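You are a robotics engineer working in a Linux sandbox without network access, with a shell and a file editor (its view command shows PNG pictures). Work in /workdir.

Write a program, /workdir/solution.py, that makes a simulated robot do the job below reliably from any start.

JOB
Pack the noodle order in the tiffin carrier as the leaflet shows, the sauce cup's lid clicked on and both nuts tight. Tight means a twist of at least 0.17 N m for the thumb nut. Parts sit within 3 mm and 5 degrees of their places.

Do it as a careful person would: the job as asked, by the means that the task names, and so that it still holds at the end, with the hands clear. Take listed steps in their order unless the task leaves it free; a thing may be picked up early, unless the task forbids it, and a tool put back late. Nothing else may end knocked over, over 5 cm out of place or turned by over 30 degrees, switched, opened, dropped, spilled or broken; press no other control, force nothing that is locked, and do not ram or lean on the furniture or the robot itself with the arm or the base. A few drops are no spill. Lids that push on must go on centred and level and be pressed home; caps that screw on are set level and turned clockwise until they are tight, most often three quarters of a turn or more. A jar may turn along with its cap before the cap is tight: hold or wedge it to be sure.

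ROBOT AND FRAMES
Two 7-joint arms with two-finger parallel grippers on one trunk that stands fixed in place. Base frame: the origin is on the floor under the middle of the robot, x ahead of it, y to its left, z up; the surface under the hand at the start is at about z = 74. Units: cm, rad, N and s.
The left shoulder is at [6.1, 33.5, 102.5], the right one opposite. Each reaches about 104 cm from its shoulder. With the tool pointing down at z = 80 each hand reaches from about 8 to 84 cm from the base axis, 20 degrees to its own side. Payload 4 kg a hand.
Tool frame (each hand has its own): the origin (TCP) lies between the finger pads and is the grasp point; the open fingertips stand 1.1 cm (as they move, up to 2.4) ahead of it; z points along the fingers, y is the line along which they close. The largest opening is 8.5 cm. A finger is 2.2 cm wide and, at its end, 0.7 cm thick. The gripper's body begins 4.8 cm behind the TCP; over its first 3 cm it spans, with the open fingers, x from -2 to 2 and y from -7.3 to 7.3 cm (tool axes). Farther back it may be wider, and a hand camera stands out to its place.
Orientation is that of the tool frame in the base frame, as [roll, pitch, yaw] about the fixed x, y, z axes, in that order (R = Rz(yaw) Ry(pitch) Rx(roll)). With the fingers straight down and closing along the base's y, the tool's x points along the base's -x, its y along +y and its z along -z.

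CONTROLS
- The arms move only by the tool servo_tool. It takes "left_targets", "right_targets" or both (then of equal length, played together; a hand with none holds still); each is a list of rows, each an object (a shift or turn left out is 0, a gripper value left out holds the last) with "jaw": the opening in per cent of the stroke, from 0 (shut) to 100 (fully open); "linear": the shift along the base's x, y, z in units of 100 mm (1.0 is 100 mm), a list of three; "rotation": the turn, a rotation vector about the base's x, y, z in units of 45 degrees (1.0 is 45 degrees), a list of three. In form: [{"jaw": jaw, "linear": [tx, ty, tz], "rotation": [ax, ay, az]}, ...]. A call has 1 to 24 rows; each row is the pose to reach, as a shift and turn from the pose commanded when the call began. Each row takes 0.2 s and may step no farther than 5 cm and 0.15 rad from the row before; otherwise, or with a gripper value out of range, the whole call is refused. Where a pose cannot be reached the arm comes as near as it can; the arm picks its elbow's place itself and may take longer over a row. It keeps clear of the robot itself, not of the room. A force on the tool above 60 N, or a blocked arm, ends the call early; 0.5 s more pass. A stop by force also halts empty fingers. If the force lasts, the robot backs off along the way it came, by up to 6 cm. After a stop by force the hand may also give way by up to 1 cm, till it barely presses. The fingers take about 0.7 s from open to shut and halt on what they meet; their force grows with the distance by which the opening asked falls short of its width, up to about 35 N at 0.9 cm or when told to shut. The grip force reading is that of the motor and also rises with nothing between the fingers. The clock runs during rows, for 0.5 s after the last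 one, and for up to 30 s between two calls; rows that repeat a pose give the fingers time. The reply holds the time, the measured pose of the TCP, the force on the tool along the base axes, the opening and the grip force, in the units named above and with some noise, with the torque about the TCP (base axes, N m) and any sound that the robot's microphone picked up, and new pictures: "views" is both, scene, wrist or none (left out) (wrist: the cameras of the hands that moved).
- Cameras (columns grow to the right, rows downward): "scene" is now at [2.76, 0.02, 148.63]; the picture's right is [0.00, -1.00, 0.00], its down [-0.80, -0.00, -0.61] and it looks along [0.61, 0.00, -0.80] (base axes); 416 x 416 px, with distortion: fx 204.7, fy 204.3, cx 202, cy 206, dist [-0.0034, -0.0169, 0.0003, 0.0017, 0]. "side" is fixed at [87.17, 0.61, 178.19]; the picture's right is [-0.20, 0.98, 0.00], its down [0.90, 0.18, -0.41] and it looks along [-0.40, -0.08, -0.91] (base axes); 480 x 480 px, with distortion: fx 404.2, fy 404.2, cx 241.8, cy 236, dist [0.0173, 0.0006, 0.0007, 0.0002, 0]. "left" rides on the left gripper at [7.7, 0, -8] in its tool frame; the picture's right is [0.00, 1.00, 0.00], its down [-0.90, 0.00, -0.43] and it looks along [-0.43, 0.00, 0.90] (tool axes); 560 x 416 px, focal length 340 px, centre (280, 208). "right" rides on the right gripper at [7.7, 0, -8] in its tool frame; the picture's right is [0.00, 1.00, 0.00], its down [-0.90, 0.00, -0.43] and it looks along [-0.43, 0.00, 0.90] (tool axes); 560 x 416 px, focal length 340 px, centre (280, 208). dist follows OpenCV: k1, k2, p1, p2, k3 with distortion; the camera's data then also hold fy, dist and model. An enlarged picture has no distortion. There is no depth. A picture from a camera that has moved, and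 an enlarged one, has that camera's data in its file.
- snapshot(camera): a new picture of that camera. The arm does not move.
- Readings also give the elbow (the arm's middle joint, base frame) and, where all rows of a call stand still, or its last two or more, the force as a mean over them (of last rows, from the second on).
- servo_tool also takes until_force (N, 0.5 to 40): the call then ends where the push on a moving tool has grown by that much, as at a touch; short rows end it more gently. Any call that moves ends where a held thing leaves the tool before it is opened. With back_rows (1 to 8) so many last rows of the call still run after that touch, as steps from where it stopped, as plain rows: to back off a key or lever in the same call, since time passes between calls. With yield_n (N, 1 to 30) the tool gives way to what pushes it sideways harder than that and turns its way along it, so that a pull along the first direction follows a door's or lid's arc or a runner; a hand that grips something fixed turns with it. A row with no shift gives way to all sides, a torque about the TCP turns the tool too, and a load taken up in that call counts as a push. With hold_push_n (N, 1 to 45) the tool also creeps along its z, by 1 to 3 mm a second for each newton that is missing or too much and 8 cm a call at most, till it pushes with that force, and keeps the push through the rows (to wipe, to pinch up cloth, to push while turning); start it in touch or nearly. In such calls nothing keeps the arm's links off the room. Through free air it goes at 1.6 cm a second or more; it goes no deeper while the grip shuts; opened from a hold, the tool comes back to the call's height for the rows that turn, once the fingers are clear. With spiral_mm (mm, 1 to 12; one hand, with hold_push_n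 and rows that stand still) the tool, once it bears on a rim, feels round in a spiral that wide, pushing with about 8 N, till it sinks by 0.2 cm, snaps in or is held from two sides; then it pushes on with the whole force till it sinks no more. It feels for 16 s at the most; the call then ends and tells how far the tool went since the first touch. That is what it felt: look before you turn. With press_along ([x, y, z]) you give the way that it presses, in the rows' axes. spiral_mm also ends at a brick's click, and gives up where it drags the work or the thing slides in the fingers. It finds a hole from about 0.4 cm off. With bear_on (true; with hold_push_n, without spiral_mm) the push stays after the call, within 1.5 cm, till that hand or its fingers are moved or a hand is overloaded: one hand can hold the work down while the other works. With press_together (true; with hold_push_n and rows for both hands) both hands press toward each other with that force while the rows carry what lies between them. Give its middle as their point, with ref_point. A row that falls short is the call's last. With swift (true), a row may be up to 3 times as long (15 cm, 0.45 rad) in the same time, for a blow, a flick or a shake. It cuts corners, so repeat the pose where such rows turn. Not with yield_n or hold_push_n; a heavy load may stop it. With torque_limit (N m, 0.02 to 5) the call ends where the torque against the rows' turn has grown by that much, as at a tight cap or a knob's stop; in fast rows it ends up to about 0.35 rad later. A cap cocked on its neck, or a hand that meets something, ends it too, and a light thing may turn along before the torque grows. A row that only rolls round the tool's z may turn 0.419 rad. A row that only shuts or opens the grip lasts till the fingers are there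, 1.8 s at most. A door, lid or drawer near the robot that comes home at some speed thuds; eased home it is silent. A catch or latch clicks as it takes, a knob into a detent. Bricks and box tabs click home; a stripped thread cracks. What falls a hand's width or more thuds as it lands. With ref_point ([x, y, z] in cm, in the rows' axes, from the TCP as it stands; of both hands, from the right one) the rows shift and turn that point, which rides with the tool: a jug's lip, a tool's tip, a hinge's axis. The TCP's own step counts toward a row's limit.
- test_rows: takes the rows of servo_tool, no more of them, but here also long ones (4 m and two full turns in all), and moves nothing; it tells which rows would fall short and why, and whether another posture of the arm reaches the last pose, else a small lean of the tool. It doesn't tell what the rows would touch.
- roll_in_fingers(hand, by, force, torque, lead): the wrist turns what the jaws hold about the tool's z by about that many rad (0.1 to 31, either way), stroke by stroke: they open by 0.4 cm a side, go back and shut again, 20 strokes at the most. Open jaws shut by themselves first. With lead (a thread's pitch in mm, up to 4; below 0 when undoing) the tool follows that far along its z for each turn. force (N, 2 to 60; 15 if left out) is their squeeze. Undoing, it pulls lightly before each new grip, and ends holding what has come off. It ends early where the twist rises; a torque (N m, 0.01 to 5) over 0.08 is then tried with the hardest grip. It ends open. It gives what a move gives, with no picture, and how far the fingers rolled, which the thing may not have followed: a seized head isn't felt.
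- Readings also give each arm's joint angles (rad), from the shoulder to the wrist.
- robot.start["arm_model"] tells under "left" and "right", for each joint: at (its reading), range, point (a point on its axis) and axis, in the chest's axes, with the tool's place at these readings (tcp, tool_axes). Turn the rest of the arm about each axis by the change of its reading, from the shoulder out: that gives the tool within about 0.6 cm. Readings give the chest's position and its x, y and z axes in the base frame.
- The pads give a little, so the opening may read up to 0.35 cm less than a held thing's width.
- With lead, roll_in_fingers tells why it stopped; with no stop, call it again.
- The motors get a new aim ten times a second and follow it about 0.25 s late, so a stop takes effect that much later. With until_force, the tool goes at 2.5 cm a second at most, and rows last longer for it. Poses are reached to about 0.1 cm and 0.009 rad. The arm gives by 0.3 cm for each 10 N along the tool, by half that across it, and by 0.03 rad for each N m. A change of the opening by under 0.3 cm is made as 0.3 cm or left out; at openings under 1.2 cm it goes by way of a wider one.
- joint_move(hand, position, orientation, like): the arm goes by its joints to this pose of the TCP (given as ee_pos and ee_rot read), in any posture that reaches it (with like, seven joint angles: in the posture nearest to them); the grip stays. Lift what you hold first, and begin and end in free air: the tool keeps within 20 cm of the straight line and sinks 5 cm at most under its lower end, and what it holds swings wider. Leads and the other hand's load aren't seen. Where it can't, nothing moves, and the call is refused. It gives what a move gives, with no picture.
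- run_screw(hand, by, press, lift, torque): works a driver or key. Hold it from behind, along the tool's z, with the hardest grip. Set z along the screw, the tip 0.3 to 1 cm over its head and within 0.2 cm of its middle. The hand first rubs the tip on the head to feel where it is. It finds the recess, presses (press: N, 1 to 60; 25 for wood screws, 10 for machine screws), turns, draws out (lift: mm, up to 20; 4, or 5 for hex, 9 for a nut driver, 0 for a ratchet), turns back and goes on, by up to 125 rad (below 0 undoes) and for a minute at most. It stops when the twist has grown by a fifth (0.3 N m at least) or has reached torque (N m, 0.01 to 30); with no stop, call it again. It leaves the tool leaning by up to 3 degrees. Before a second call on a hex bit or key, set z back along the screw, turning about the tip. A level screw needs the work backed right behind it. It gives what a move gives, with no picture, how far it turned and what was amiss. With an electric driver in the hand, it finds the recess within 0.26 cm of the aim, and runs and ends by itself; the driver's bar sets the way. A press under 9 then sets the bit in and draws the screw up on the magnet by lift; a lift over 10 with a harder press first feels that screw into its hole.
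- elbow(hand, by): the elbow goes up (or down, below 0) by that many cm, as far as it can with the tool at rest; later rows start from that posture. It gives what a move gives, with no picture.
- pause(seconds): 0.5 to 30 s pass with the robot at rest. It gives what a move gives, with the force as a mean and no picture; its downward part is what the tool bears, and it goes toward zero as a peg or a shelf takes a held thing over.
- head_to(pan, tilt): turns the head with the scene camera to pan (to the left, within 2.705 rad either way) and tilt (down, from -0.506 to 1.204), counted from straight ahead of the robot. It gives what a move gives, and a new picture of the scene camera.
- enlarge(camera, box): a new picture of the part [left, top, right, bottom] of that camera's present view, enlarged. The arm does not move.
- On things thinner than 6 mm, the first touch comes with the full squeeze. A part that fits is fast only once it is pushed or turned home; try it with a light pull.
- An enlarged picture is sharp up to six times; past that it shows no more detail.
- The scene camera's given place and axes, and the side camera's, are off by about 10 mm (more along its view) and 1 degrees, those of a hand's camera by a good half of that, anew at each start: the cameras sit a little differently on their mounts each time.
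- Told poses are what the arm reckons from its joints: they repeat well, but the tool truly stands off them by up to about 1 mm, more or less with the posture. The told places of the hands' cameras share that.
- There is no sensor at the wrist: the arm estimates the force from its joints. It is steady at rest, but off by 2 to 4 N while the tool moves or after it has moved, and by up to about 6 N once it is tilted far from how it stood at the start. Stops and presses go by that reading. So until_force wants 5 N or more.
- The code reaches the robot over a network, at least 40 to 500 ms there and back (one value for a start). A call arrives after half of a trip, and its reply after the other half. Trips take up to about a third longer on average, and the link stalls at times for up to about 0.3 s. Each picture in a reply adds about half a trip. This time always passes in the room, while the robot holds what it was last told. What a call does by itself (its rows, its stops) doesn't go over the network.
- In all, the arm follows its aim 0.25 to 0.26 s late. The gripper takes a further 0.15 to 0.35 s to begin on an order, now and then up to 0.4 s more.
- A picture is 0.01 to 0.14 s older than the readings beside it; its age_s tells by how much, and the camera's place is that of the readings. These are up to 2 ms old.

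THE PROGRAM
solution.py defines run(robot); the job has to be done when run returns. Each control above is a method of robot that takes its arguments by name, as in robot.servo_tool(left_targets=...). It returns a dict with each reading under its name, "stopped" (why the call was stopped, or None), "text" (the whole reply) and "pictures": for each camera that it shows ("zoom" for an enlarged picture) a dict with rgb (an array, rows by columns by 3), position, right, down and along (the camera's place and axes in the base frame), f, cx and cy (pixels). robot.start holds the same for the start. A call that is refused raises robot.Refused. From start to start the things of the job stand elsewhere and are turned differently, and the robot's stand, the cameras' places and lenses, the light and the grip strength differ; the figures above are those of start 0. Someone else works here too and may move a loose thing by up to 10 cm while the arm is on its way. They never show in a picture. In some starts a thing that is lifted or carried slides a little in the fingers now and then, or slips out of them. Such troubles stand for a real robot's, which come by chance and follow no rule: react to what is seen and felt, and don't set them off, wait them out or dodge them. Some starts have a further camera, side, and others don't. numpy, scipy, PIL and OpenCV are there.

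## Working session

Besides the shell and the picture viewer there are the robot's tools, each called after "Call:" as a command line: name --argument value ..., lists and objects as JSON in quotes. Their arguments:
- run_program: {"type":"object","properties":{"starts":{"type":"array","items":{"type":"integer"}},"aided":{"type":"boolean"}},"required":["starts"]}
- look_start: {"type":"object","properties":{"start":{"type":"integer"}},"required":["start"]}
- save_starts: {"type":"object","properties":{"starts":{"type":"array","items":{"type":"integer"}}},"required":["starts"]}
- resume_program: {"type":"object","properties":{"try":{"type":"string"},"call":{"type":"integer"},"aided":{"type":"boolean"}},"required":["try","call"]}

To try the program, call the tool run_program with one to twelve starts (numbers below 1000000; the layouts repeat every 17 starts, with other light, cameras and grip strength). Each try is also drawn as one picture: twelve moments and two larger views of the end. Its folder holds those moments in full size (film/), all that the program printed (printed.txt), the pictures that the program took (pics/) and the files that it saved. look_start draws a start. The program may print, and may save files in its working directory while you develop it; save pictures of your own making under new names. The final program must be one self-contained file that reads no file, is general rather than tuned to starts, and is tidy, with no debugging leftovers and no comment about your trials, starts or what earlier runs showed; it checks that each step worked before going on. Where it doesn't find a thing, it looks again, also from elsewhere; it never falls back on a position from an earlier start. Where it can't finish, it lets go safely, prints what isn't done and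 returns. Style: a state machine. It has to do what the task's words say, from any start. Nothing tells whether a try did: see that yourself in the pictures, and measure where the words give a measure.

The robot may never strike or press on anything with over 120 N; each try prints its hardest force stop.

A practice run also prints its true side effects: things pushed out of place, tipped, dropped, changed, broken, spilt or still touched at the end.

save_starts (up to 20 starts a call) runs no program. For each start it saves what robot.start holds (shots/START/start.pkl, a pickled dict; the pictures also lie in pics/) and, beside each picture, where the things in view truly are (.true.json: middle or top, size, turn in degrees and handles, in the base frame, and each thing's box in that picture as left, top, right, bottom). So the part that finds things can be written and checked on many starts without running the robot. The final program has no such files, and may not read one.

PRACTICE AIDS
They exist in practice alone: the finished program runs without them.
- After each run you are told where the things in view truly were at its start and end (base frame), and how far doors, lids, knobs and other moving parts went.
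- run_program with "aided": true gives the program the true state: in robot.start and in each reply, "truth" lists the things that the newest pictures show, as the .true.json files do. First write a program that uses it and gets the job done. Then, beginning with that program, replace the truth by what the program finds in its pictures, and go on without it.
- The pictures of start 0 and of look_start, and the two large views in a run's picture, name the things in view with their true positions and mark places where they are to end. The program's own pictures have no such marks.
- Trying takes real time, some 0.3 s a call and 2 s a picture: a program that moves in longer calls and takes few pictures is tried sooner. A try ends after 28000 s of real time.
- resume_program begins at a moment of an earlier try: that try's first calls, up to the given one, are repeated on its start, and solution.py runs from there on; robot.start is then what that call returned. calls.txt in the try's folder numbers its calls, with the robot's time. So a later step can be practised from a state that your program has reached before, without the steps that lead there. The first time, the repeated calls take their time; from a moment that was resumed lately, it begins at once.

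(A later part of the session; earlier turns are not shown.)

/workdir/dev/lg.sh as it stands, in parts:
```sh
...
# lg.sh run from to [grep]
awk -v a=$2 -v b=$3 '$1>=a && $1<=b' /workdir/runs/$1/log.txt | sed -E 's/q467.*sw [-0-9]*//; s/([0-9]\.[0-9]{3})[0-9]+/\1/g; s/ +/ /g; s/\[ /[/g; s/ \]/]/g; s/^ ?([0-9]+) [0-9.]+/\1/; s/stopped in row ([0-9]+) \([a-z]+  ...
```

```bash
cd /workdir; cat dev/src/20_arm.py; cat dev/src/05_debug.py; cat dev/src/10_math.py
```

```text
# ---------------------------------------------------------------- the arms

WRIST = 30.95            # from the wrist's centre to the TCP
UPPER_ARM, FOREARM, REACH = 42.08, 31.43, 72.9
POSTURE = [-0.25, 0.1, 0.0, 1.7, 0.0, 1.35]       # joint angles at rest, with the elbow up
FAR_SIDE = -20           # how far a hand goes over to the other arm's side
CAMERA = Pose([7.69, 0, -8.0], np.array([[0, -0.9027, -0.4302], [1, 0, 0], [0, -0.4302, 0.9027]]))
PICTURE = (560, 416)
FOCAL = 340.1
FIELD = vec(*PICTURE) / 2 / FOCAL


class Arm:
    """One arm with its gripper and hand camera."""

    def __init__(self, robot, side):
        self.robot, self.side = robot, side
        self.sign = 1 if side == 'left' else -1
        self.shoulder = vec(6.0, self.sign * 33.5, 102.5)
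        self.mount, self.pad_jobs, self.calibrated = CAMERA, None, False
        self.sounds = []
        self.read(robot.start)

    def read(self, reply):
        def get(name):
            return reply[self.side + '_' + name]
        self.pose = Pose(get('ee_pos'), Rotation.from_euler('xyz', get('ee_rot')).as_matrix())
        self.force = vec(*reply.get(self.side + '_mean force', get('wrist_force')))  #D
        self.torque = vec(*get('torque'))  #D
        self.opening, self.grip_force = get('opening'), get('gripper_force')
        self.joints = get('joint angles')
        self.elbow = vec(*get('elbow'))
        self.sounds += re.findall(r'heard: (.*)', reply['text'])

    def call(self, control, **arguments):
        try:
            reply = getattr(self.robot, control)(**arguments)
        except self.robot.Refused as refusal:
            dbg('REFUSED', control, refusal)  #D
            raise Setback('%s was refused: %s' % (control, refusal))
        _x = _note(control, reply)  #D
        self.read(reply)
        _y, _l = yaw_and_lean(self.pose)  #D
        dbg(self.side[0], control[:5], self.pose.p, 'yaw %.1f' % math.degrees(_y), 'lean', np.degrees(_l[:2]), 'F', self.force, 'Tz %.2f' % self.torque[2], 'op', self.opening, reply[self.side + '_gripper_force'], 'q467 %.2f %.2f %.2f q123 %.1f %.1f %.1f sw %.0f' % (self.joints[3], self.joints[5], self.joints[6], *self.joints[:3], math.degrees(self.swivel())), _x.replace('the force on the tool changed by as much as was asked; the commanded pose now lies on the row\'s line, as far along as the tool got', 'TOUCH'))  #D
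        return reply

    # ---- what the arm can reach

    def wrist_of(self, pose):
        return pose.p - WRIST * pose.R[:, 2] - self.shoulder

    def wound_yaw(self, pose):
        """The tool's yaw, counted in the one turn that the last joint covers."""
        azimuth = bearing(self.wrist_of(pose))
        return azimuth + (yaw_and_lean(pose)[0] - azimuth) % TURN

    def stretch(self, pose):
        """How much farther the arm could reach at this pose."""
        distance = norm(self.wrist_of(pose))
        return min(REACH - distance, distance - 30)

    def spare(self, point):
        """How much farther the arm could reach with its TCP at this point and the fingers down."""
        return min(REACH - math.dist(point + WRIST * UP, self.shoulder), self.sign * point[1] - FAR_SIDE)

    def margin(self, pose):
        """Room left at this pose before a joint's end, in cm of reach (10 degrees count as 2 cm)."""
        wrist, spare = self.wrist_of(pose), self.stretch(pose)
        if spare < 0:
            return spare
        distance = norm(wrist)
        bend = math.acos((distance ** 2 + FOREARM ** 2 - UPPER_ARM ** 2) / (2 * distance * FOREARM))
        elevation = math.asin(wrist[2] / distance) - bend
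        forearm = heading(bearing(wrist)) * math.cos(elevation) + UP * math.sin(elevation)
        pitch_room = 2.0 - math.acos(float(forearm @ pose.R[:, 2]))
        roll_room = math.pi - 0.25 - abs(self.wound_yaw(pose) - bearing(wrist) - math.pi)
        return min(spare, 11.5 * pitch_room, 11.5 * roll_room)

    def swivel(self):
        """How far the elbow has swung aside from straight up."""
        axis = unit(self.wrist_of(self.pose))
        elbow = self.elbow - self.shoulder
        top = unit(UP - axis * axis[2])
        return math.atan2(elbow @ np.cross(axis, top), elbow @ top)

    def raise_elbow(self):
        axis = unit(self.wrist_of(self.pose))
        elbow = self.elbow - self.shoulder
        radius = norm(elbow - axis * (elbow @ axis))
        sunk = radius * (1 - math.cos(self.swivel()))
        if sunk > 1.5:
            self.call('elbow', hand=self.side, by=sunk)

    def untangle(self):
        """Where the upper arm has got into a twist, brings it back to the usual posture."""
        if max(abs(self.joints[0]), abs(self.joints[2])) > 1.7:
            self.call('joint_move', hand=self.side, position=list(self.pose.p), like=POSTURE + [self.joints[6]],
                      orientation=list(Rotation.from_matrix(self.pose.R).as_euler('xyz')))

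    # ---- moves

    def yaw_now(self):
        guess = bearing(self.wrist_of(self.pose)) + math.pi - self.sign * self.joints[6]
        return guess + wrap(yaw_and_lean(self.pose)[0] - guess)

    def row(self, pose, opening=None):
        row = {'linear': list((pose.p - self.pose.p) / 10),
               'rotation': list(rotvec_of(pose.R @ self.pose.R.T) / (math.pi / 4))}
        return row if opening is None else dict(row, jaw=min(100.0, max(0.0, 100 * opening / STROKE)))

    def servo(self, rows, **options):
        """One call of these rows. Gives why it was stopped, if it was."""
        return self.call('servo_tool', **{self.side + '_targets': rows}, **options)['stopped'] or ''

    def play(self, poses, jaw=None, **options):
        stopped = self.servo([self.row(poses[0], jaw)] + [self.row(pose) for pose in poses[1:]], **options)
        if 'left the tool' in stopped:
            raise Setback('a part slipped out of the %s hand' % self.side)
        return stopped

    def path(self, goals, step=4.0, turn=0.135, unwind=None):
        """Rows along straight lines through the goals; on the way to unwind, the last joint gets back in its range."""
        rows, p = [], self.pose.p
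        yaw, lean = self.yaw_now(), yaw_and_lean(self.pose)[1]
        for goal in goals:
            goal_yaw, goal_lean = yaw_and_lean(goal)
            goal_yaw = self.wound_yaw(goal) if goal is unwind else yaw + wrap(goal_yaw - yaw)
            angle = math.hypot(goal_yaw - yaw, norm(goal_lean - lean)) * 1.04
            count = math.ceil(max(norm(goal.p - p) / step, angle / turn))
            for share in np.arange(1, count + 1) / max(count, 1):
                rows.append(tool_pose(p + share * (goal.p - p), yaw + share * (goal_yaw - yaw),
                                      lean + share * (goal_lean - lean)))
            p, yaw, lean = goal.p, goal_yaw, goal_lean
        return rows + [goals[-1]]

    def follow(self, rows, jaw=None):
        """Goes through free air; a stop or a shortfall is a setback."""
        while rows:
            size = math.ceil(len(rows) / math.ceil(len(rows) / 24))
            batch, rows = rows[:size], rows[size:]
            stopped, jaw = self.play(batch, jaw), None
            if not stopped and not self.stands_at(batch[-1]):
                stopped = self.play(self.path(batch[-1:])[:24])
            if stopped:
                raise Bump('the %s arm was stopped: %s' % (self.side, stopped))
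            if not self.stands_at(batch[-1]):
                raise Setback('the %s arm fell short' % self.side)

    def move(self, *goals, step=2.0):
        self.follow(self.path(goals, step))

    def stands_at(self, goal):
        return norm(self.pose.p - goal.p) < 0.6 and norm(rotvec_of(self.pose.R @ goal.R.T)) < 0.04

    def lower(self, point, force=6, axis=UP, step=1.0):
        """Brings the TCP down the axis to the point, without turning, or to what it meets. Gives the way left."""
        left = float((self.pose.p - point) @ axis)
        for _ in range(4):
            heights = np.linspace(left, 0, min(22, math.ceil(abs(left) / step)) + 1)[1:]
            stopped = self.play([Pose(point + h * axis, self.pose.R) for h in (*heights, 0)], until_force=force)
            before, left = left, float((self.pose.p - point) @ axis)
            if not stopped or before - left < 0.25 or left < 0.1:
                break
        return left

    def grip(self, *openings):
        """Brings the fingers to one opening after another."""
        if self.servo([self.row(self.pose, opening) for opening in openings + openings[-1:] * 3]):
            self.servo([self.row(self.pose, openings[-1])] * 3)

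    def stroke(self, begin, openings):
        """Lets go, swings to this pose and grips anew, through these openings."""
        rows = [self.row(self.pose, openings[0])] + [self.row(pose) for pose in self.path([begin], unwind=begin)]
        stopped = self.servo(rows + [self.row(begin, opening) for opening in openings[1:]])
        if stopped or not self.stands_at(begin):
            raise Setback('the %s hand does not get its grip: %s' % (self.side, stopped))

    def twist(self, angle, torque, stops):
        """Turns what it holds clockwise, by the angle at most. Counts down the stops at which it stands the torque."""
        end = self.yaw_now() - angle
        while stops and self.yaw_now() > end + 0.15:
            turns = np.arange(0.06, self.yaw_now() - end, 0.075)[:24]
            stopped = self.play([Pose(self.pose.p, rz(-turn) @ self.pose.R) for turn in turns], torque_limit=torque)
            if not stopped:
                break
            if 'torque grew' not in stopped:
                raise Bump('the %s arm was stopped: %s' % (self.side, stopped))
            stops -= 1
        return stops

    # ---- pictures

    def view_of(self, picture):
        view = View(picture, self.pose, self.mount)
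        _keep(view, self.side, self.opening)  #D
        return view

    def snapshot(self):
        reply = self.robot.snapshot(camera=self.side)
        _note('snapshot', reply)  #D
        return self.view_of(reply['pictures'][self.side]).cover(finger_hull(self.opening), self.pose)

    def measure_pads(self):
        """Finds how the camera sits on the hand from pictures of the finger pads."""
        _TAG[0] = 'pads'  #D
        self.grip(0)
        shut = self.enlarge(vec(280, 297), 180)
        self.grip(STROKE)
        opened = [self.enlarge(vec(column, 326), 220) for column in (130, 430)]
        self.mount, self.pad_jobs, share = mount_from_pads(shut, opened)
        dbg('   pads %.2f' % share)  #D
        _TAG[0] = 'survey'  #D

    def pixels(self, points):
        q = (self.pose @ self.mount).inv()(points)
        return vec(*PICTURE) / 2 + FOCAL * q[..., :2] / np.maximum(q[..., 2:], 0.1)

    def enlarge(self, centre, width):
        width = min(max(width, PICTURE[0] / 6), PICTURE[0])
        half = vec(*PICTURE) * width / PICTURE[0] / 2
        centre = np.clip(centre, half, vec(*PICTURE) - half)
        reply = self.robot.enlarge(camera=self.side, box=[int(round(v)) for v in (*(centre - half), *(centre + half))])
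        _note('enlarge', reply)  #D
        return self.view_of(reply['pictures']['zoom'])

    def zoom(self, points, border=8):
        """An enlarged picture that just holds these points."""
        pixels = np.clip(self.pixels(points), 0, PICTURE)
        low, high = pixels.min(0) - border, pixels.max(0) + border
        view = self.enlarge((low + high) / 2, max((high - low) * vec(1, PICTURE[0] / PICTURE[1])))
        return view.cover(finger_hull(self.opening), self.pose)

import pickle, time as _time  #D
import numpy as _np  #D
_np.set_printoptions(precision=2, suppress=True, linewidth=170)  #D
_LOG = open('log.txt', 'w')  #D
_NOW = [0.0, 0]  #D
_T0 = _time.time()  #D
_TRUTH = {}  #D
def dbg(*a):  #D
    print('%4d %6.1f' % (_NOW[1], _NOW[0]), *a, *(['wall %d' % (_time.time() - _T0)] if a[0] == '==' else []), file=_LOG); _LOG.flush()  #D
def _note(name, r):  #D
    _NOW[1] += 1  #D
    _NOW[0] = r.get('time', _NOW[0])  #D
    if r.get('truth'): _TRUTH['now'] = r['truth']  #D
    return ' | '.join(l for l in r['text'].split('\n') if not (l.startswith(('time:', 'left_', 'right_', 'chest', 'head pan')) or 'joints allow' in l))  #D
_TAG = ['']  #D
def _keep(view, side, opening):  #D
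    with open('views.pkl', 'ab') as f:  #D
        import cv2  #D
        pickle.dump(dict(call=_NOW[1], tag=_TAG[0], png=cv2.imencode('.png', view.rgb)[1], f=view.f, c=view.centre, side=side, opening=opening,  #D
                         tool=(view.tool.p, view.tool.R), mount=(view.mount.p, view.mount.R), truth=_TRUTH.get('now')), f)  #D
_NAMES = {'frame': 'tiffin frame', 'skewer': 'meatball skewer', 'sauce cup': 'chilli sauce cup', 'handle': 'carrying handle', 'first nut': 'thumb nut', 'second nut': 'thumb nut'}  #D
def _truth(part, pose=None):  #D
    names, near = [_NAMES.get(part.name, part.name)], (pose or part.pose).p  #D
    for t in _TRUTH.get('now') or []:  #D
        if t['name'] in names and norm(vec(*t['centre']) - near) < 14: dbg('   TRUTH', t['name'], t['centre'], t['yaw'], t['tilt'], t['foot_top_z'])  #D
import copy
import enum
import itertools
import math
import re
from functools import partial

import cv2
import numpy as np
from scipy.spatial import ConvexHull, cKDTree
from scipy.spatial.transform import Rotation

# ---------------------------------------------------------------- poses

UP = np.array([0.0, 0.0, 1.0])
DOWN = np.diag([-1.0, 1.0, -1.0])      # tool axes with the fingers down, at yaw 0
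TURN = 2 * math.pi
rad = math.radians


def vec(*values):
    return np.array(values, float)


def norm(v):
    return float(np.linalg.norm(v))


def unit(v):
    return v / np.maximum(np.linalg.norm(v, axis=-1, keepdims=True), 1e-9)


def wrap(angle, period=TURN):
    return (angle + period / 2) % period - period / 2


def heading(angle):
    return vec(math.cos(angle), math.sin(angle), 0)


def bearing(v):
    return math.atan2(v[1], v[0])


def turned(rotvec):
    return cv2.Rodrigues(np.array(rotvec, float))[0]


def rotvec_of(R):
    return Rotation.from_matrix(R).as_rotvec()


def rz(angle):
    return turned([0, 0, angle])


def lean_between(a, b):
    """The shortest turn, as a rotation vector, that takes direction a to b."""
    axis = np.cross(a, b)
    return unit(axis) * math.atan2(norm(axis), float(a @ b))


class Pose:
    """A rigid placement: origin p and axes R (columns)."""

    def __init__(self, p, R=None):
        self.p = np.array(p, float)
        self.R = np.eye(3) if R is None else R

    def __matmul__(self, other):
        return Pose(self.p + self.R @ other.p, self.R @ other.R)

    def __call__(self, points):
        return np.asarray(points, float) @ self.R.T + self.p

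    def inv(self):
        return Pose(-self.R.T @ self.p, self.R.T)

    def moved(self, shift):
        return Pose(self.p + shift, self.R)

    def up(self, height):
        return self.moved(height * UP)

    def at_height(self, z):
        return self.up(z - self.p[2])

    @property
    def yaw(self):
        return bearing(self.R[:, 0])

    @property
    def tilt(self):
        return math.acos(min(1.0, max(-1.0, self.R[2, 2])))

    def __repr__(self):  #D
        return '<%.2f %.2f %.2f yaw %.1f tilt %.1f>' % (*self.p, math.degrees(self.yaw), math.degrees(self.tilt))  #D


def upright(p, yaw=0.0):
    return Pose(p, rz(yaw))


def tool_pose(p, yaw, lean=(0, 0, 0)):
    return Pose(p, turned(lean) @ rz(yaw) @ DOWN)


def yaw_and_lean(pose):
    """Splits a tool pose into a turn about the vertical and a lean off it."""
    lean = lean_between(-UP, pose.R[:, 2])
    return bearing((turned(-lean) @ pose.R @ DOWN)[:, 0]), lean


class Setback(Exception):
    """A step did not go as planned and has to be begun anew."""


class Bump(Setback):
    """An arm has met something where its way should have been free."""
```

```bash
cd /workdir; sed -n 312,402p dev/src/70_job.py; cat dev/src/60_plan.py
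```

```text
    def survey(self):
        """Looks over the whole table, and once more from other places if something is missing."""
        scene, views = self.scene, []
        loose = [part for part in scene.parts if not part.packed]
        for arm in self.arms:
            if arm.pad_jobs is None:
                arm.measure_pads()
        for shift, swing in ((vec(0, 0, 0), 0), (vec(-5, 5, 0), -25), (vec(-2, -5, 0), 25)):
            for arm in self.arms:
                for x, y, yaw in SURVEY[arm.side]:
                    self.go(arm, tool_pose(vec(x, y, HIGH) + shift, rad(yaw + swing)), STROKE)
                    views.append((arm, arm.snapshot()))
            for part in loose:
                if part is not scene.frame:
                    part.pose = None
            missing = scene.recognise(loose, [view for _, view in views])
            if not missing:
                break
            scene.phantoms = []
        self.survey_views = [(arm, view) for arm, view in views if not arm.calibrated]
        self.lost = [scene.frame] if scene.frame in missing else []
        self.steps[0].done = scene.tins[0].packed
        if self.step and (self.lost or self.step.part in missing):
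            self.step.rounds += 3
        return State.CHOOSE

    def choose(self):
        self.step = step = next((step for step in self.steps if not step.done), None)
        if step is None or step.rounds >= ROUNDS:
            return State.FINISH
        step.rounds += 1
        if self.lost or step.part.pose is None or self.scene.frame.pose is None:
            return State.FIND
        if not all(arm.calibrated for arm in self.arms):
            return State.CALIBRATE
        if step.looks:
            return State.CHECK
        return step.way if step.way in (State.PRESS, State.TIGHTEN) else State.PLAN

    def find(self):
        """Looks for a lost part round its last place, else all over the table."""
        scene = self.scene
        if not 0 < len(self.lost) < 3 or any(part.pose is None for part in self.lost):
            return State.SURVEY
        part = scene.frame if scene.frame in self.lost else self.lost[0]
        place = part.pose.at_height(TABLE + part.shape.height / 2).p
        for arm in sorted(self.arms, key=lambda arm: norm(place - arm.shoulder)):
            views = []
            for _ in self.circle(arm, place, (33, 33, 36)):
                views.append(arm.snapshot())
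                if len(views) > 1 and not scene.recognise([part], views, place - 14, place + 14):
                    self.lost.remove(part)
                    self.steps[0].done = scene.tins[0].packed or self.steps[0].done and part is not scene.frame
                    return State.CHOOSE
            if views:
                break
        return State.SURVEY

    def calibrate(self):
        """Settles how each camera sits on its hand, from views of a tin."""
        scene = self.scene
        for arm in self.arms[::-1]:
            tins = [tin for tin in scene.tins if tin.pose is not None]
            if not tins:
                return State.FIND
            if arm.calibrated:
                continue
            tin = min(tins, key=lambda tin: norm(tin.pose.p - arm.shoulder))
            jobs = [(tin_outline, arm.zoom(tin.points(), 20)) for _ in self.circle(arm, tin.pose(5 * UP), (22, 30) * 2)]
            pose = search(jobs, tin.pose, (0.6, 0.6, 0, 0, 0, 0.07), (0.4, 0.3, 0.2))[0]
            mount, pose = refined_mount(arm.mount, arm.pad_jobs, jobs, pose)
            shares = [support(traces_of([job], pose, 0.05)) for job in jobs]
            dbg('   mount', mount.p - CAMERA.p, 1000 * rotvec_of(mount.R @ CAMERA.R.T), 'change', mount.p - arm.mount.p, 1000 * rotvec_of(mount.R @ arm.mount.R.T), np.array(shares), pose)  #D
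            _truth(tin)  #D
            if len(shares) < 2 or min(shares) < 0.45:
                raise Lost(tin)
            arm.mount, arm.calibrated, tin.pose = mount, True, pose
        for arm, view in self.survey_views:
            view.mount = arm.mount
        scene.refine([view for _, view in self.survey_views])
        self.survey_views = []
        return State.CHOOSE

    def plan_step(self):
        step, scene = self.step, self.scene
        if step.part is scene.frame:
            stations = Stations(self.arms, scene)
            step.done = stations.suits()
            if step.done:
                return State.CHOOSE
            self.plan = stations.plan(step.failures)


# ---------------------------------------------------------------- ways to hold the parts

ALL_ROUND = np.arange(24) * TURN / 24
EITHER_WAY = (0.0, math.pi)
PITCHES = (0.0, 0.35, -0.35, 0.55, -0.55, 0.75, -0.75)


class Grip:
    """A pose of the tool in a part's axes, in which the fingertips reach down to a given point."""

    def __init__(self, point, width, yaw=0.0, pitch=0.0, packs=True):
        axes = rz(yaw) @ DOWN @ turned([0, pitch, 0])
        tip = vec(-0.65 * np.sign(pitch), 0, tips_ahead(width))
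        self.pose = Pose(vec(*point) + 0.45 * abs(math.sin(pitch)) * UP - axes @ tip, axes)
        self.packs = packs
        self.effort = abs(pitch) * (5 if pitch > 0 else 9)      # a low camera sees the part badly

    def rolled(self, angle, height):
        """This grip, swung about a level bar that runs along the part at this height."""
        self.pose = Pose(height * UP, turned([angle, 0, 0])) @ self.pose.up(-height)
        self.effort += 5 * abs(angle)
        return self


class Hold:
    """How a kind of part is held: its width in the fingers, the opening asked, its grips, and how it may slide."""

    def __init__(self, width, squeeze, grips, play):
        self.width, self.squeeze, self.grips, self.play = width, squeeze, grips, vec(*play)
        self.narrow, self.wide = width + 0.95, width + 2.3

    def fits(self, arm):
        """Whether the fingers have the part between them."""
        return max(0.12, self.width - 0.45) < arm.opening < self.width + 0.45 and arm.grip_force > 1.2

    def close(self, arm):
        """Shuts the fingers on the part, in small steps on one that is delicate. Tells whether they hold it."""
        if not self.squeeze:
            arm.grip(0)
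            return self.fits(arm)
        for opening in (self.squeeze, self.squeeze - 0.17):
            arm.grip(opening + 0.94, opening + 0.63, opening + 0.32, opening)
            if self.fits(arm):
                return True
        return False


def round_hold(width, squeeze, tips, steepest=0.0):
    grips = [Grip((0, 0, tips), width, 0, pitch, abs(pitch) <= steepest) for pitch in PITCHES]
    return Hold(width, squeeze, grips, (0.3, 0.05, 0.2, 0.01, 0.04, 0))


HOLDS = {
    FRAME: Hold(0.58, 0, [Grip((ROD_X, 0, 14.8), 0.58, s * math.pi / 2, pitch) for pitch in PITCHES[:3] for s in SIDES],
                (0, 0, 0.2, 0.02, 0.04, 0.05)),
    TIN: Hold(0.48, 0, [Grip(5.16 * heading(math.pi / 2 + off) + 2 * UP, 0.48, off + flip, pitch, not (off or pitch))
                        for pitch in PITCHES for off in (0, 0.45, -0.45, 0.9, -0.9) for flip in EITHER_WAY],
              (0.03, 0.02, 0.3, 0.006, 0.04, 0.05)),
    SKEWER: Hold(2.6, 2.48, [Grip((0, 0, 0.95), 2.56, s * 0.32, pitch, not pitch) for pitch in PITCHES for s in SIDES],
                 (0.3, 0.08, 0.2, 0, 0.05, 0.05)),
    HANDLE: Hold(1.57, 0, [Grip((0, 0, 4.4), 1.57, 0, pitch, abs(pitch) < 0.4) for pitch in PITCHES]
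                 + [Grip((0, 0, 4.4), 1.57, packs=abs(roll) < 0.4).rolled(roll, GRIP_AXIS) for roll in PITCHES[1:5]],
                 (0.3, 0.04, 0.2, 0.03, 0.04, 0.01)),
    NEST: round_hold(5.15, 5.04, 1.0), CUP: round_hold(4.8, 4.5, 1.1), CAP: round_hold(5.47, 5.2, 0.2),
    LID: round_hold(2.03, 0, 1.15, 0.35), NUT: round_hold(2.35, 0, 0.3),
}


# ---------------------------------------------------------------- room to move

ENTRY = TABLE + ROD_TOP + 1.3        # the height at which a part passes over the rods


class Body:
    """The room that a hand takes up, with what it carries."""

    def __init__(self, opening, load=None, held=None):
        self.solids = [(gripper_hull(opening), Pose((0, 0, 0)))] + ([(load.hull, held)] if load else [])

    def gap(self, pose, points):
        return min(gap(hull, pose @ offset, points) for hull, offset in self.solids)

    def lowest(self, pose):
        return min(lowest(hull, pose @ offset) for hull, offset in self.solids)


def route(arm, goal, body, points, floor):
    """Rows that lead up, across with the body above the floor, and down to the goal."""

    def climb(pose, extra, inward):
        """The highest pose in reach above this one, and the nearest one from which to cross."""
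        height = pose.p[2] + max(0.0, floor + extra - body.lowest(pose))
        while pose.p[2] < height - 0.01 and arm.stretch(pose.up(1)) > 0.5:
            pose = pose.at_height(min(height, pose.p[2] + 1))
        inwards = -heading(bearing(arm.wrist_of(pose)))
        options = [pose.at_height(height).moved(by * inwards) for by in range(inward, 30)]
        return pose, next((option for option in options if arm.stretch(option) > 0.3), options[0])

    def passable(rows, wanted):
        return all(arm.stretch(row) > -0.2 for row in rows) and all(body.gap(row, points) > wanted for row in rows)

    if norm((goal.p - arm.pose.p)[:2]) < 6 and abs(arm.wound_yaw(goal) - arm.yaw_now()) < 0.4:
        if passable(arm.path([goal], 1.0), min(1.5, body.gap(arm.pose, points), body.gap(goal, points)) - 0.2):
            return arm.path([goal], 2.0)
    for extra, inward in ((0, 0), (3, 0), (0, 10), (7, 0), (4, 12), (0, 20), (9, 12), (9, 22), (16, 12)):
        (top, start), (over, end) = climb(arm.pose, extra, inward), climb(goal, extra, inward)
        goals = [top, start, end, over, goal]
        wanted = min(1.2, body.gap(top, points) - 0.1, body.gap(over, points) - 0.1)
        crossing = arm.path(goals[:4], 2.0, unwind=end)[len(arm.path(goals[:1], 2.0)) - 1:]
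        if passable(crossing, wanted):
            return arm.path(goals, unwind=end)
    raise Setback('the %s arm has no free way' % arm.side)


def viewpoints(arm, target, distance, points):
    """Poses from which the camera has the target in the middle of its picture, each with its awkwardness."""
    body, found = Body(STROKE), []
    for pitch, yaw in itertools.product((0, 0.25, -0.25, 0.5, -0.5), ALL_ROUND):
        axes = rz(yaw) @ DOWN @ turned([0, pitch, 0])
        pose = Pose(target - axes @ CAMERA(vec(0, 0, distance)), axes)
        if arm.margin(pose) > 1.5 and arm.sign * pose.p[1] > FAR_SIDE and body.gap(pose, points) > 3:
            found.append((pose, 4 * abs(pitch) + 0.3 * abs(arm.wound_yaw(pose) - arm.yaw_now())))
    return found


# ---------------------------------------------------------------- planning a carry

def hover_height(shape, grip, opening):
    """How far above its grip the open hand just clears the part."""
    return shape.height + 0.8 - lowest(finger_hull(opening)[[0, 5]], grip.pose)


class Plan:
    """An arm takes a part that lies at start, by a grip and with an opening, and brings it to target."""

    def __init__(self, arm, part, grip, opening, start, target, packs):
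        self.arm, self.part, self.grip, self.opening = arm, part, grip, opening
        self.start, self.target, self.packs = start, target, packs
        self.hold = HOLDS[part.shape]


class Planner:
    """Works out how a part is best carried."""

    def __init__(self, arms, scene, part, failures):
        self.scene, self.part, self.hold, self.failures = scene, part, HOLDS[part.shape], failures
        self.points = scene.points(part)
        self.spins = [upright((0, 0, 0), yaw) for yaw in (ALL_ROUND if part.shape.round else EITHER_WAY)]
        self.holders = list(itertools.product(arms, self.hold.grips))
        self.hulls = {opening: gripper_hull(opening) for opening in (self.hold.wide, self.hold.narrow)}
        self.takes = self.takes_at(part.pose, self.holders)

    def cost(self, arm, tool, rise, opening, least_gap):
        """What speaks against coming down to this pose from so much higher."""
        margin = min(arm.margin(tool), arm.margin(tool.up(rise)))
        if margin < 0.8 or arm.sign * tool.p[1] < FAR_SIDE or lowest(self.hulls[opening], tool) < TABLE + 0.1:
            return math.inf
        room = gap(self.hulls[opening], tool, self.points)
        if room < least_gap:
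            return math.inf
        failures = sum(arm is failed and norm(pose.p - tool.p) < 4 and np.trace(pose.R.T @ tool.R) > 2.8
                       for failed, pose in self.failures)
        return (0.4 * max(0, 3 - margin) + 0.8 * max(0, 2 - room) + 0.05 * max(0, -arm.sign * tool.p[1])
                + 0.15 * abs(arm.wound_yaw(tool) - math.pi) + 0.7 * (opening == self.hold.narrow)
                + 3 * self.hidden(tool.up(rise)(CAMERA.p), tool.p) + 1.5 * failures)

    def hidden(self, eye, target):
        """How much of the view from the eye to the target is blocked, from 0 to 1."""
        along = (self.points - eye) @ (target - eye) / norm(target - eye) ** 2
        apart = np.linalg.norm(self.points - eye - along[:, None] * (target - eye), axis=1)
        return min(1.0, np.sum((along > 0) & (along < 0.8) & (apart < 0.8 + 1.7 * along)) / 8)

    def ways(self, pose, holders, rise, openings, least_gap):
        """For each arm and grip that can get there: the cost, the part's pose as they face it, and the opening."""
        ways = {}
        for arm, grip in holders:
            best = min(((self.cost(arm, pose @ spin @ grip.pose, rise(grip), opening, least_gap), pose @ spin, opening)
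                        for spin in self.spins for opening in openings), key=lambda way: way[0])
            if best[0] < math.inf:
                ways[arm, grip] = best
        return ways

    def takes_at(self, pose, holders):
        return self.ways(pose, holders, lambda grip: hover_height(self.part.shape, grip, self.hold.wide),
                         (self.hold.wide, self.hold.narrow), 0.3)

    def carry(self, takes, places, packs):
        """The cheapest plan that joins one of the takes to one of the places."""
        holders = [holder for holder in takes if holder in places]
        if not holders:
            return None
        arm, grip = best = min(holders, key=lambda holder: takes[holder][0] + places[holder][0] + holder[1].effort)
        return Plan(arm, self.part, grip, takes[best][2], takes[best][1], places[best][1], packs)

    def set_down(self, spot):
        return self.carry(self.takes, self.ways(spot, self.takes, lambda grip: 3, [self.hold.narrow], 0.8), False)

    def pack(self, target, at_once=True):
        """The plan that packs the part, or else one that lays it where it can be taken to be packed."""
        places = self.ways(target, [(arm, grip) for arm, grip in self.holders if grip.packs],
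                           lambda grip: ENTRY - target.p[2], [self.hold.narrow], 0.1)
        plan = self.carry(self.takes, places, True) if at_once else None
        if plan or not places or not self.takes:
            return plan
        crews = [{arm for arm, _ in ways} for ways in (places, self.takes)]
        spots = [pose for pose in table_grid(72, 45, 1.5, self.part.shape.yaws[::5])
                 if all(any(arm.spare(pose.p + 10 * UP) > 3 for arm in crew) for crew in crews)]
        spots = [(0.04 * (norm(pose.p - self.part.pose.p) + norm(pose.p - target.p)) - min(room, 6), pose)
                 for pose, room in zip(spots, self.scene.rooms(self.part, spots)) if room > 1.5]
        for _, spot in sorted(spots, key=lambda entry: entry[0])[:40]:
            plan = self.takes_at(spot, places) and self.set_down(spot)
            if plan:
                return plan
        return None


def table_grid(depth, width, spacing, yaws):
    return [upright((x, y, TABLE), yaw) for x in np.arange(38, depth, spacing)
            for y in np.arange(-width, width, spacing) for yaw in yaws]


class Stations:
    """Rates the places where the frame might stand while it is packed."""

    def __init__(self, arms, scene):
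        self.arms, self.scene = arms, scene
        self.points = scene.points(scene.frame, scene.tins[0])
        self.fingers = finger_hull(HOLDS[TIN].narrow)
        self.shares = vec(*(np.mean([arm.sign * part.pose.p[1] > 0 for part in scene.known()]) for arm in arms))

    def rating(self, pose, least):
        """How well the arms get at a frame that stands so, or None where they have less to spare than this."""
        askew = wrap(pose.yaw - math.pi / 2, math.pi)
        pose = upright(pose.p, math.pi / 2 + askew)
        first_tin = pose @ HOLDS[TIN].grips[0].pose.up(BASE_TOP)
        spots = pose([(ROD_X, 0, 23.3), (-ROD_X, 0, 23.3), (0, 0, 27.5), (0, 5.2, 25)])
        spare = np.array([[arm.spare(spot) for spot in spots] for arm in self.arms])
        needed = min(spare[0, 0], spare[1, 1], spare[:, 2].max())
        if needed < least or abs(askew) > rad(32):
            return None
        room = gap(self.fingers, first_tin, self.points)
        if room < least - 0.4:
            return None
        return min(needed, 2.5) + min(room, 1.5) + float(self.shares @ np.clip(spare, 0, 2).sum(1)) - abs(askew)

    def suits(self):
        return self.rating(self.scene.frame.pose, 0.85) is not None

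    def plan(self, failures):
        """The plan that sets the frame at the best of them."""
        frame = self.scene.frame
        rated = [(self.rating(pose, 1.1), pose) for pose in table_grid(68, 12, 0.7, np.radians((75, 90, 105)))]
        rated = [(rating, pose) for rating, pose in rated if rating is not None]
        rooms = self.scene.rooms(frame, [pose for _, pose in rated])
        stations = [(rating + 2 * min(room, 1.5) + 0.4 * min(room, 5) - 0.03 * norm(pose.p - frame.pose.p), pose)
                    for (rating, pose), room in zip(rated, rooms) if room > 0.7]
        planner = Planner(self.arms, self.scene, frame, failures)
        plans = (planner.set_down(pose) for _, pose in sorted(stations, key=lambda entry: -entry[0])[:40])
        return next(filter(None, plans), None)
```

```bash
cd /workdir; for s in 7 34 38 40 47 50; do echo == $s; cat runs/030_start$s/printed.txt; done
```

```text
== 7
TAKE: the green tin is not where it was
TAKE: the skewer has not come along
TIGHTEN: the frame is not where it was
The order is packed and both nuts are tight.
== 34
TIGHTEN: the frame is not where it was
TIGHTEN: a part slipped out of the right hand
TIGHTEN: the fingers have missed the nut
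TIGHTEN: the frame is not where it was
The order is packed and both nuts are tight.
== 38
THREAD: a part slipped out of the left hand
The order is packed and both nuts are tight.
== 40
SET_ON: a part slipped out of the right hand
CHECK: the frame is not where it was
TIGHTEN: the frame is not where it was
TIGHTEN: the fingers have missed the nut
The order is packed and both nuts are tight.
== 47
TAKE: the noodle nest has not come along
TIGHTEN: the fingers have missed the nut
The order is packed and both nuts are tight.
== 50
TIGHTEN: the fingers have missed the nut
TIGHTEN: the frame is not where it was
The order is packed and both nuts are tight.
```

```bash
cd /workdir; for s in 7 34 38 40 47 50; do echo == $s; grep -n "== TIGHTEN\|SETBACK" runs/030_start$s/log.txt | sed -E 's/ wall.*//' | awk '{$1="";print}' | tr '\n' ';'; echo; done
```

```text
== 7
 76 157.6 SETBACK the green tin is not where it was; 122 240.8 SETBACK the skewer has not come along; 360 625.8 == TIGHTEN first nut; 406 815.4 == TIGHTEN second nut; 477 1129.6 == TIGHTEN first nut; 510 1240.8 SETBACK the frame is not where it was; 518 1257.8 == TIGHTEN first nut;
== 34
 330 636.9 == TIGHTEN first nut; 375 832.5 == TIGHTEN second nut; 422 1022.4 == TIGHTEN second nut; 446 1093.3 SETBACK the frame is not where it was; 453 1107.0 == TIGHTEN second nut; 471 1169.7 SETBACK a part slipped out of the right hand; 477 1183.8 == TIGHTEN second nut; 493 1249.8 SETBACK the fingers have missed the nut; 500 1269.5 == TIGHTEN second nut; 523 1336.8 SETBACK the frame is not where it was; 532 1358.1 == TIGHTEN second nut; 552 1402.7 == TIGHTEN first nut;
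== 38
 174 353.4 SETBACK a part slipped out of the left hand; 351 655.1 == TIGHTEN first nut; 397 861.3 == TIGHTEN second nut; 450 1088.1 == TIGHTEN first nut;
== 40
 303 454.8 SETBACK a part slipped out of the right hand; 309 464.6 SETBACK the frame is not where it was; 341 514.5 == TIGHTEN first nut; 382 669.3 == TIGHTEN second nut; 455 981.8 SETBACK the frame is not where it was; 463 994.8 == TIGHTEN second nut; 481 1026.0 == TIGHTEN first nut; 506 1087.8 == TIGHTEN first nut; 526 1123.7 == TIGHTEN first nut; 552 1196.0 == TIGHTEN first nut; 572 1234.9 == TIGHTEN first nut; 585 1279.6 SETBACK the fingers have missed the nut; 591 1291.8 == TIGHTEN first nut;
== 47
 134 236.5 SETBACK the noodle nest has not come along; 341 544.0 == TIGHTEN first nut; 388 743.0 == TIGHTEN second nut; 442 997.2 SETBACK the fingers have missed the nut; 448 1009.9 == TIGHTEN second nut; 468 1052.4 == TIGHTEN first nut;
== 50
 355 735.3 == TIGHTEN first nut; 404 947.7 == TIGHTEN second nut; 462 1249.4 SETBACK the fingers have missed the nut; 468 1263.8 == TIGHTEN second nut; 470 1267.5 SETBACK the frame is not where it was; 478 1287.3 == TIGHTEN second nut; 498 1333.1 == TIGHTEN first nut;
```

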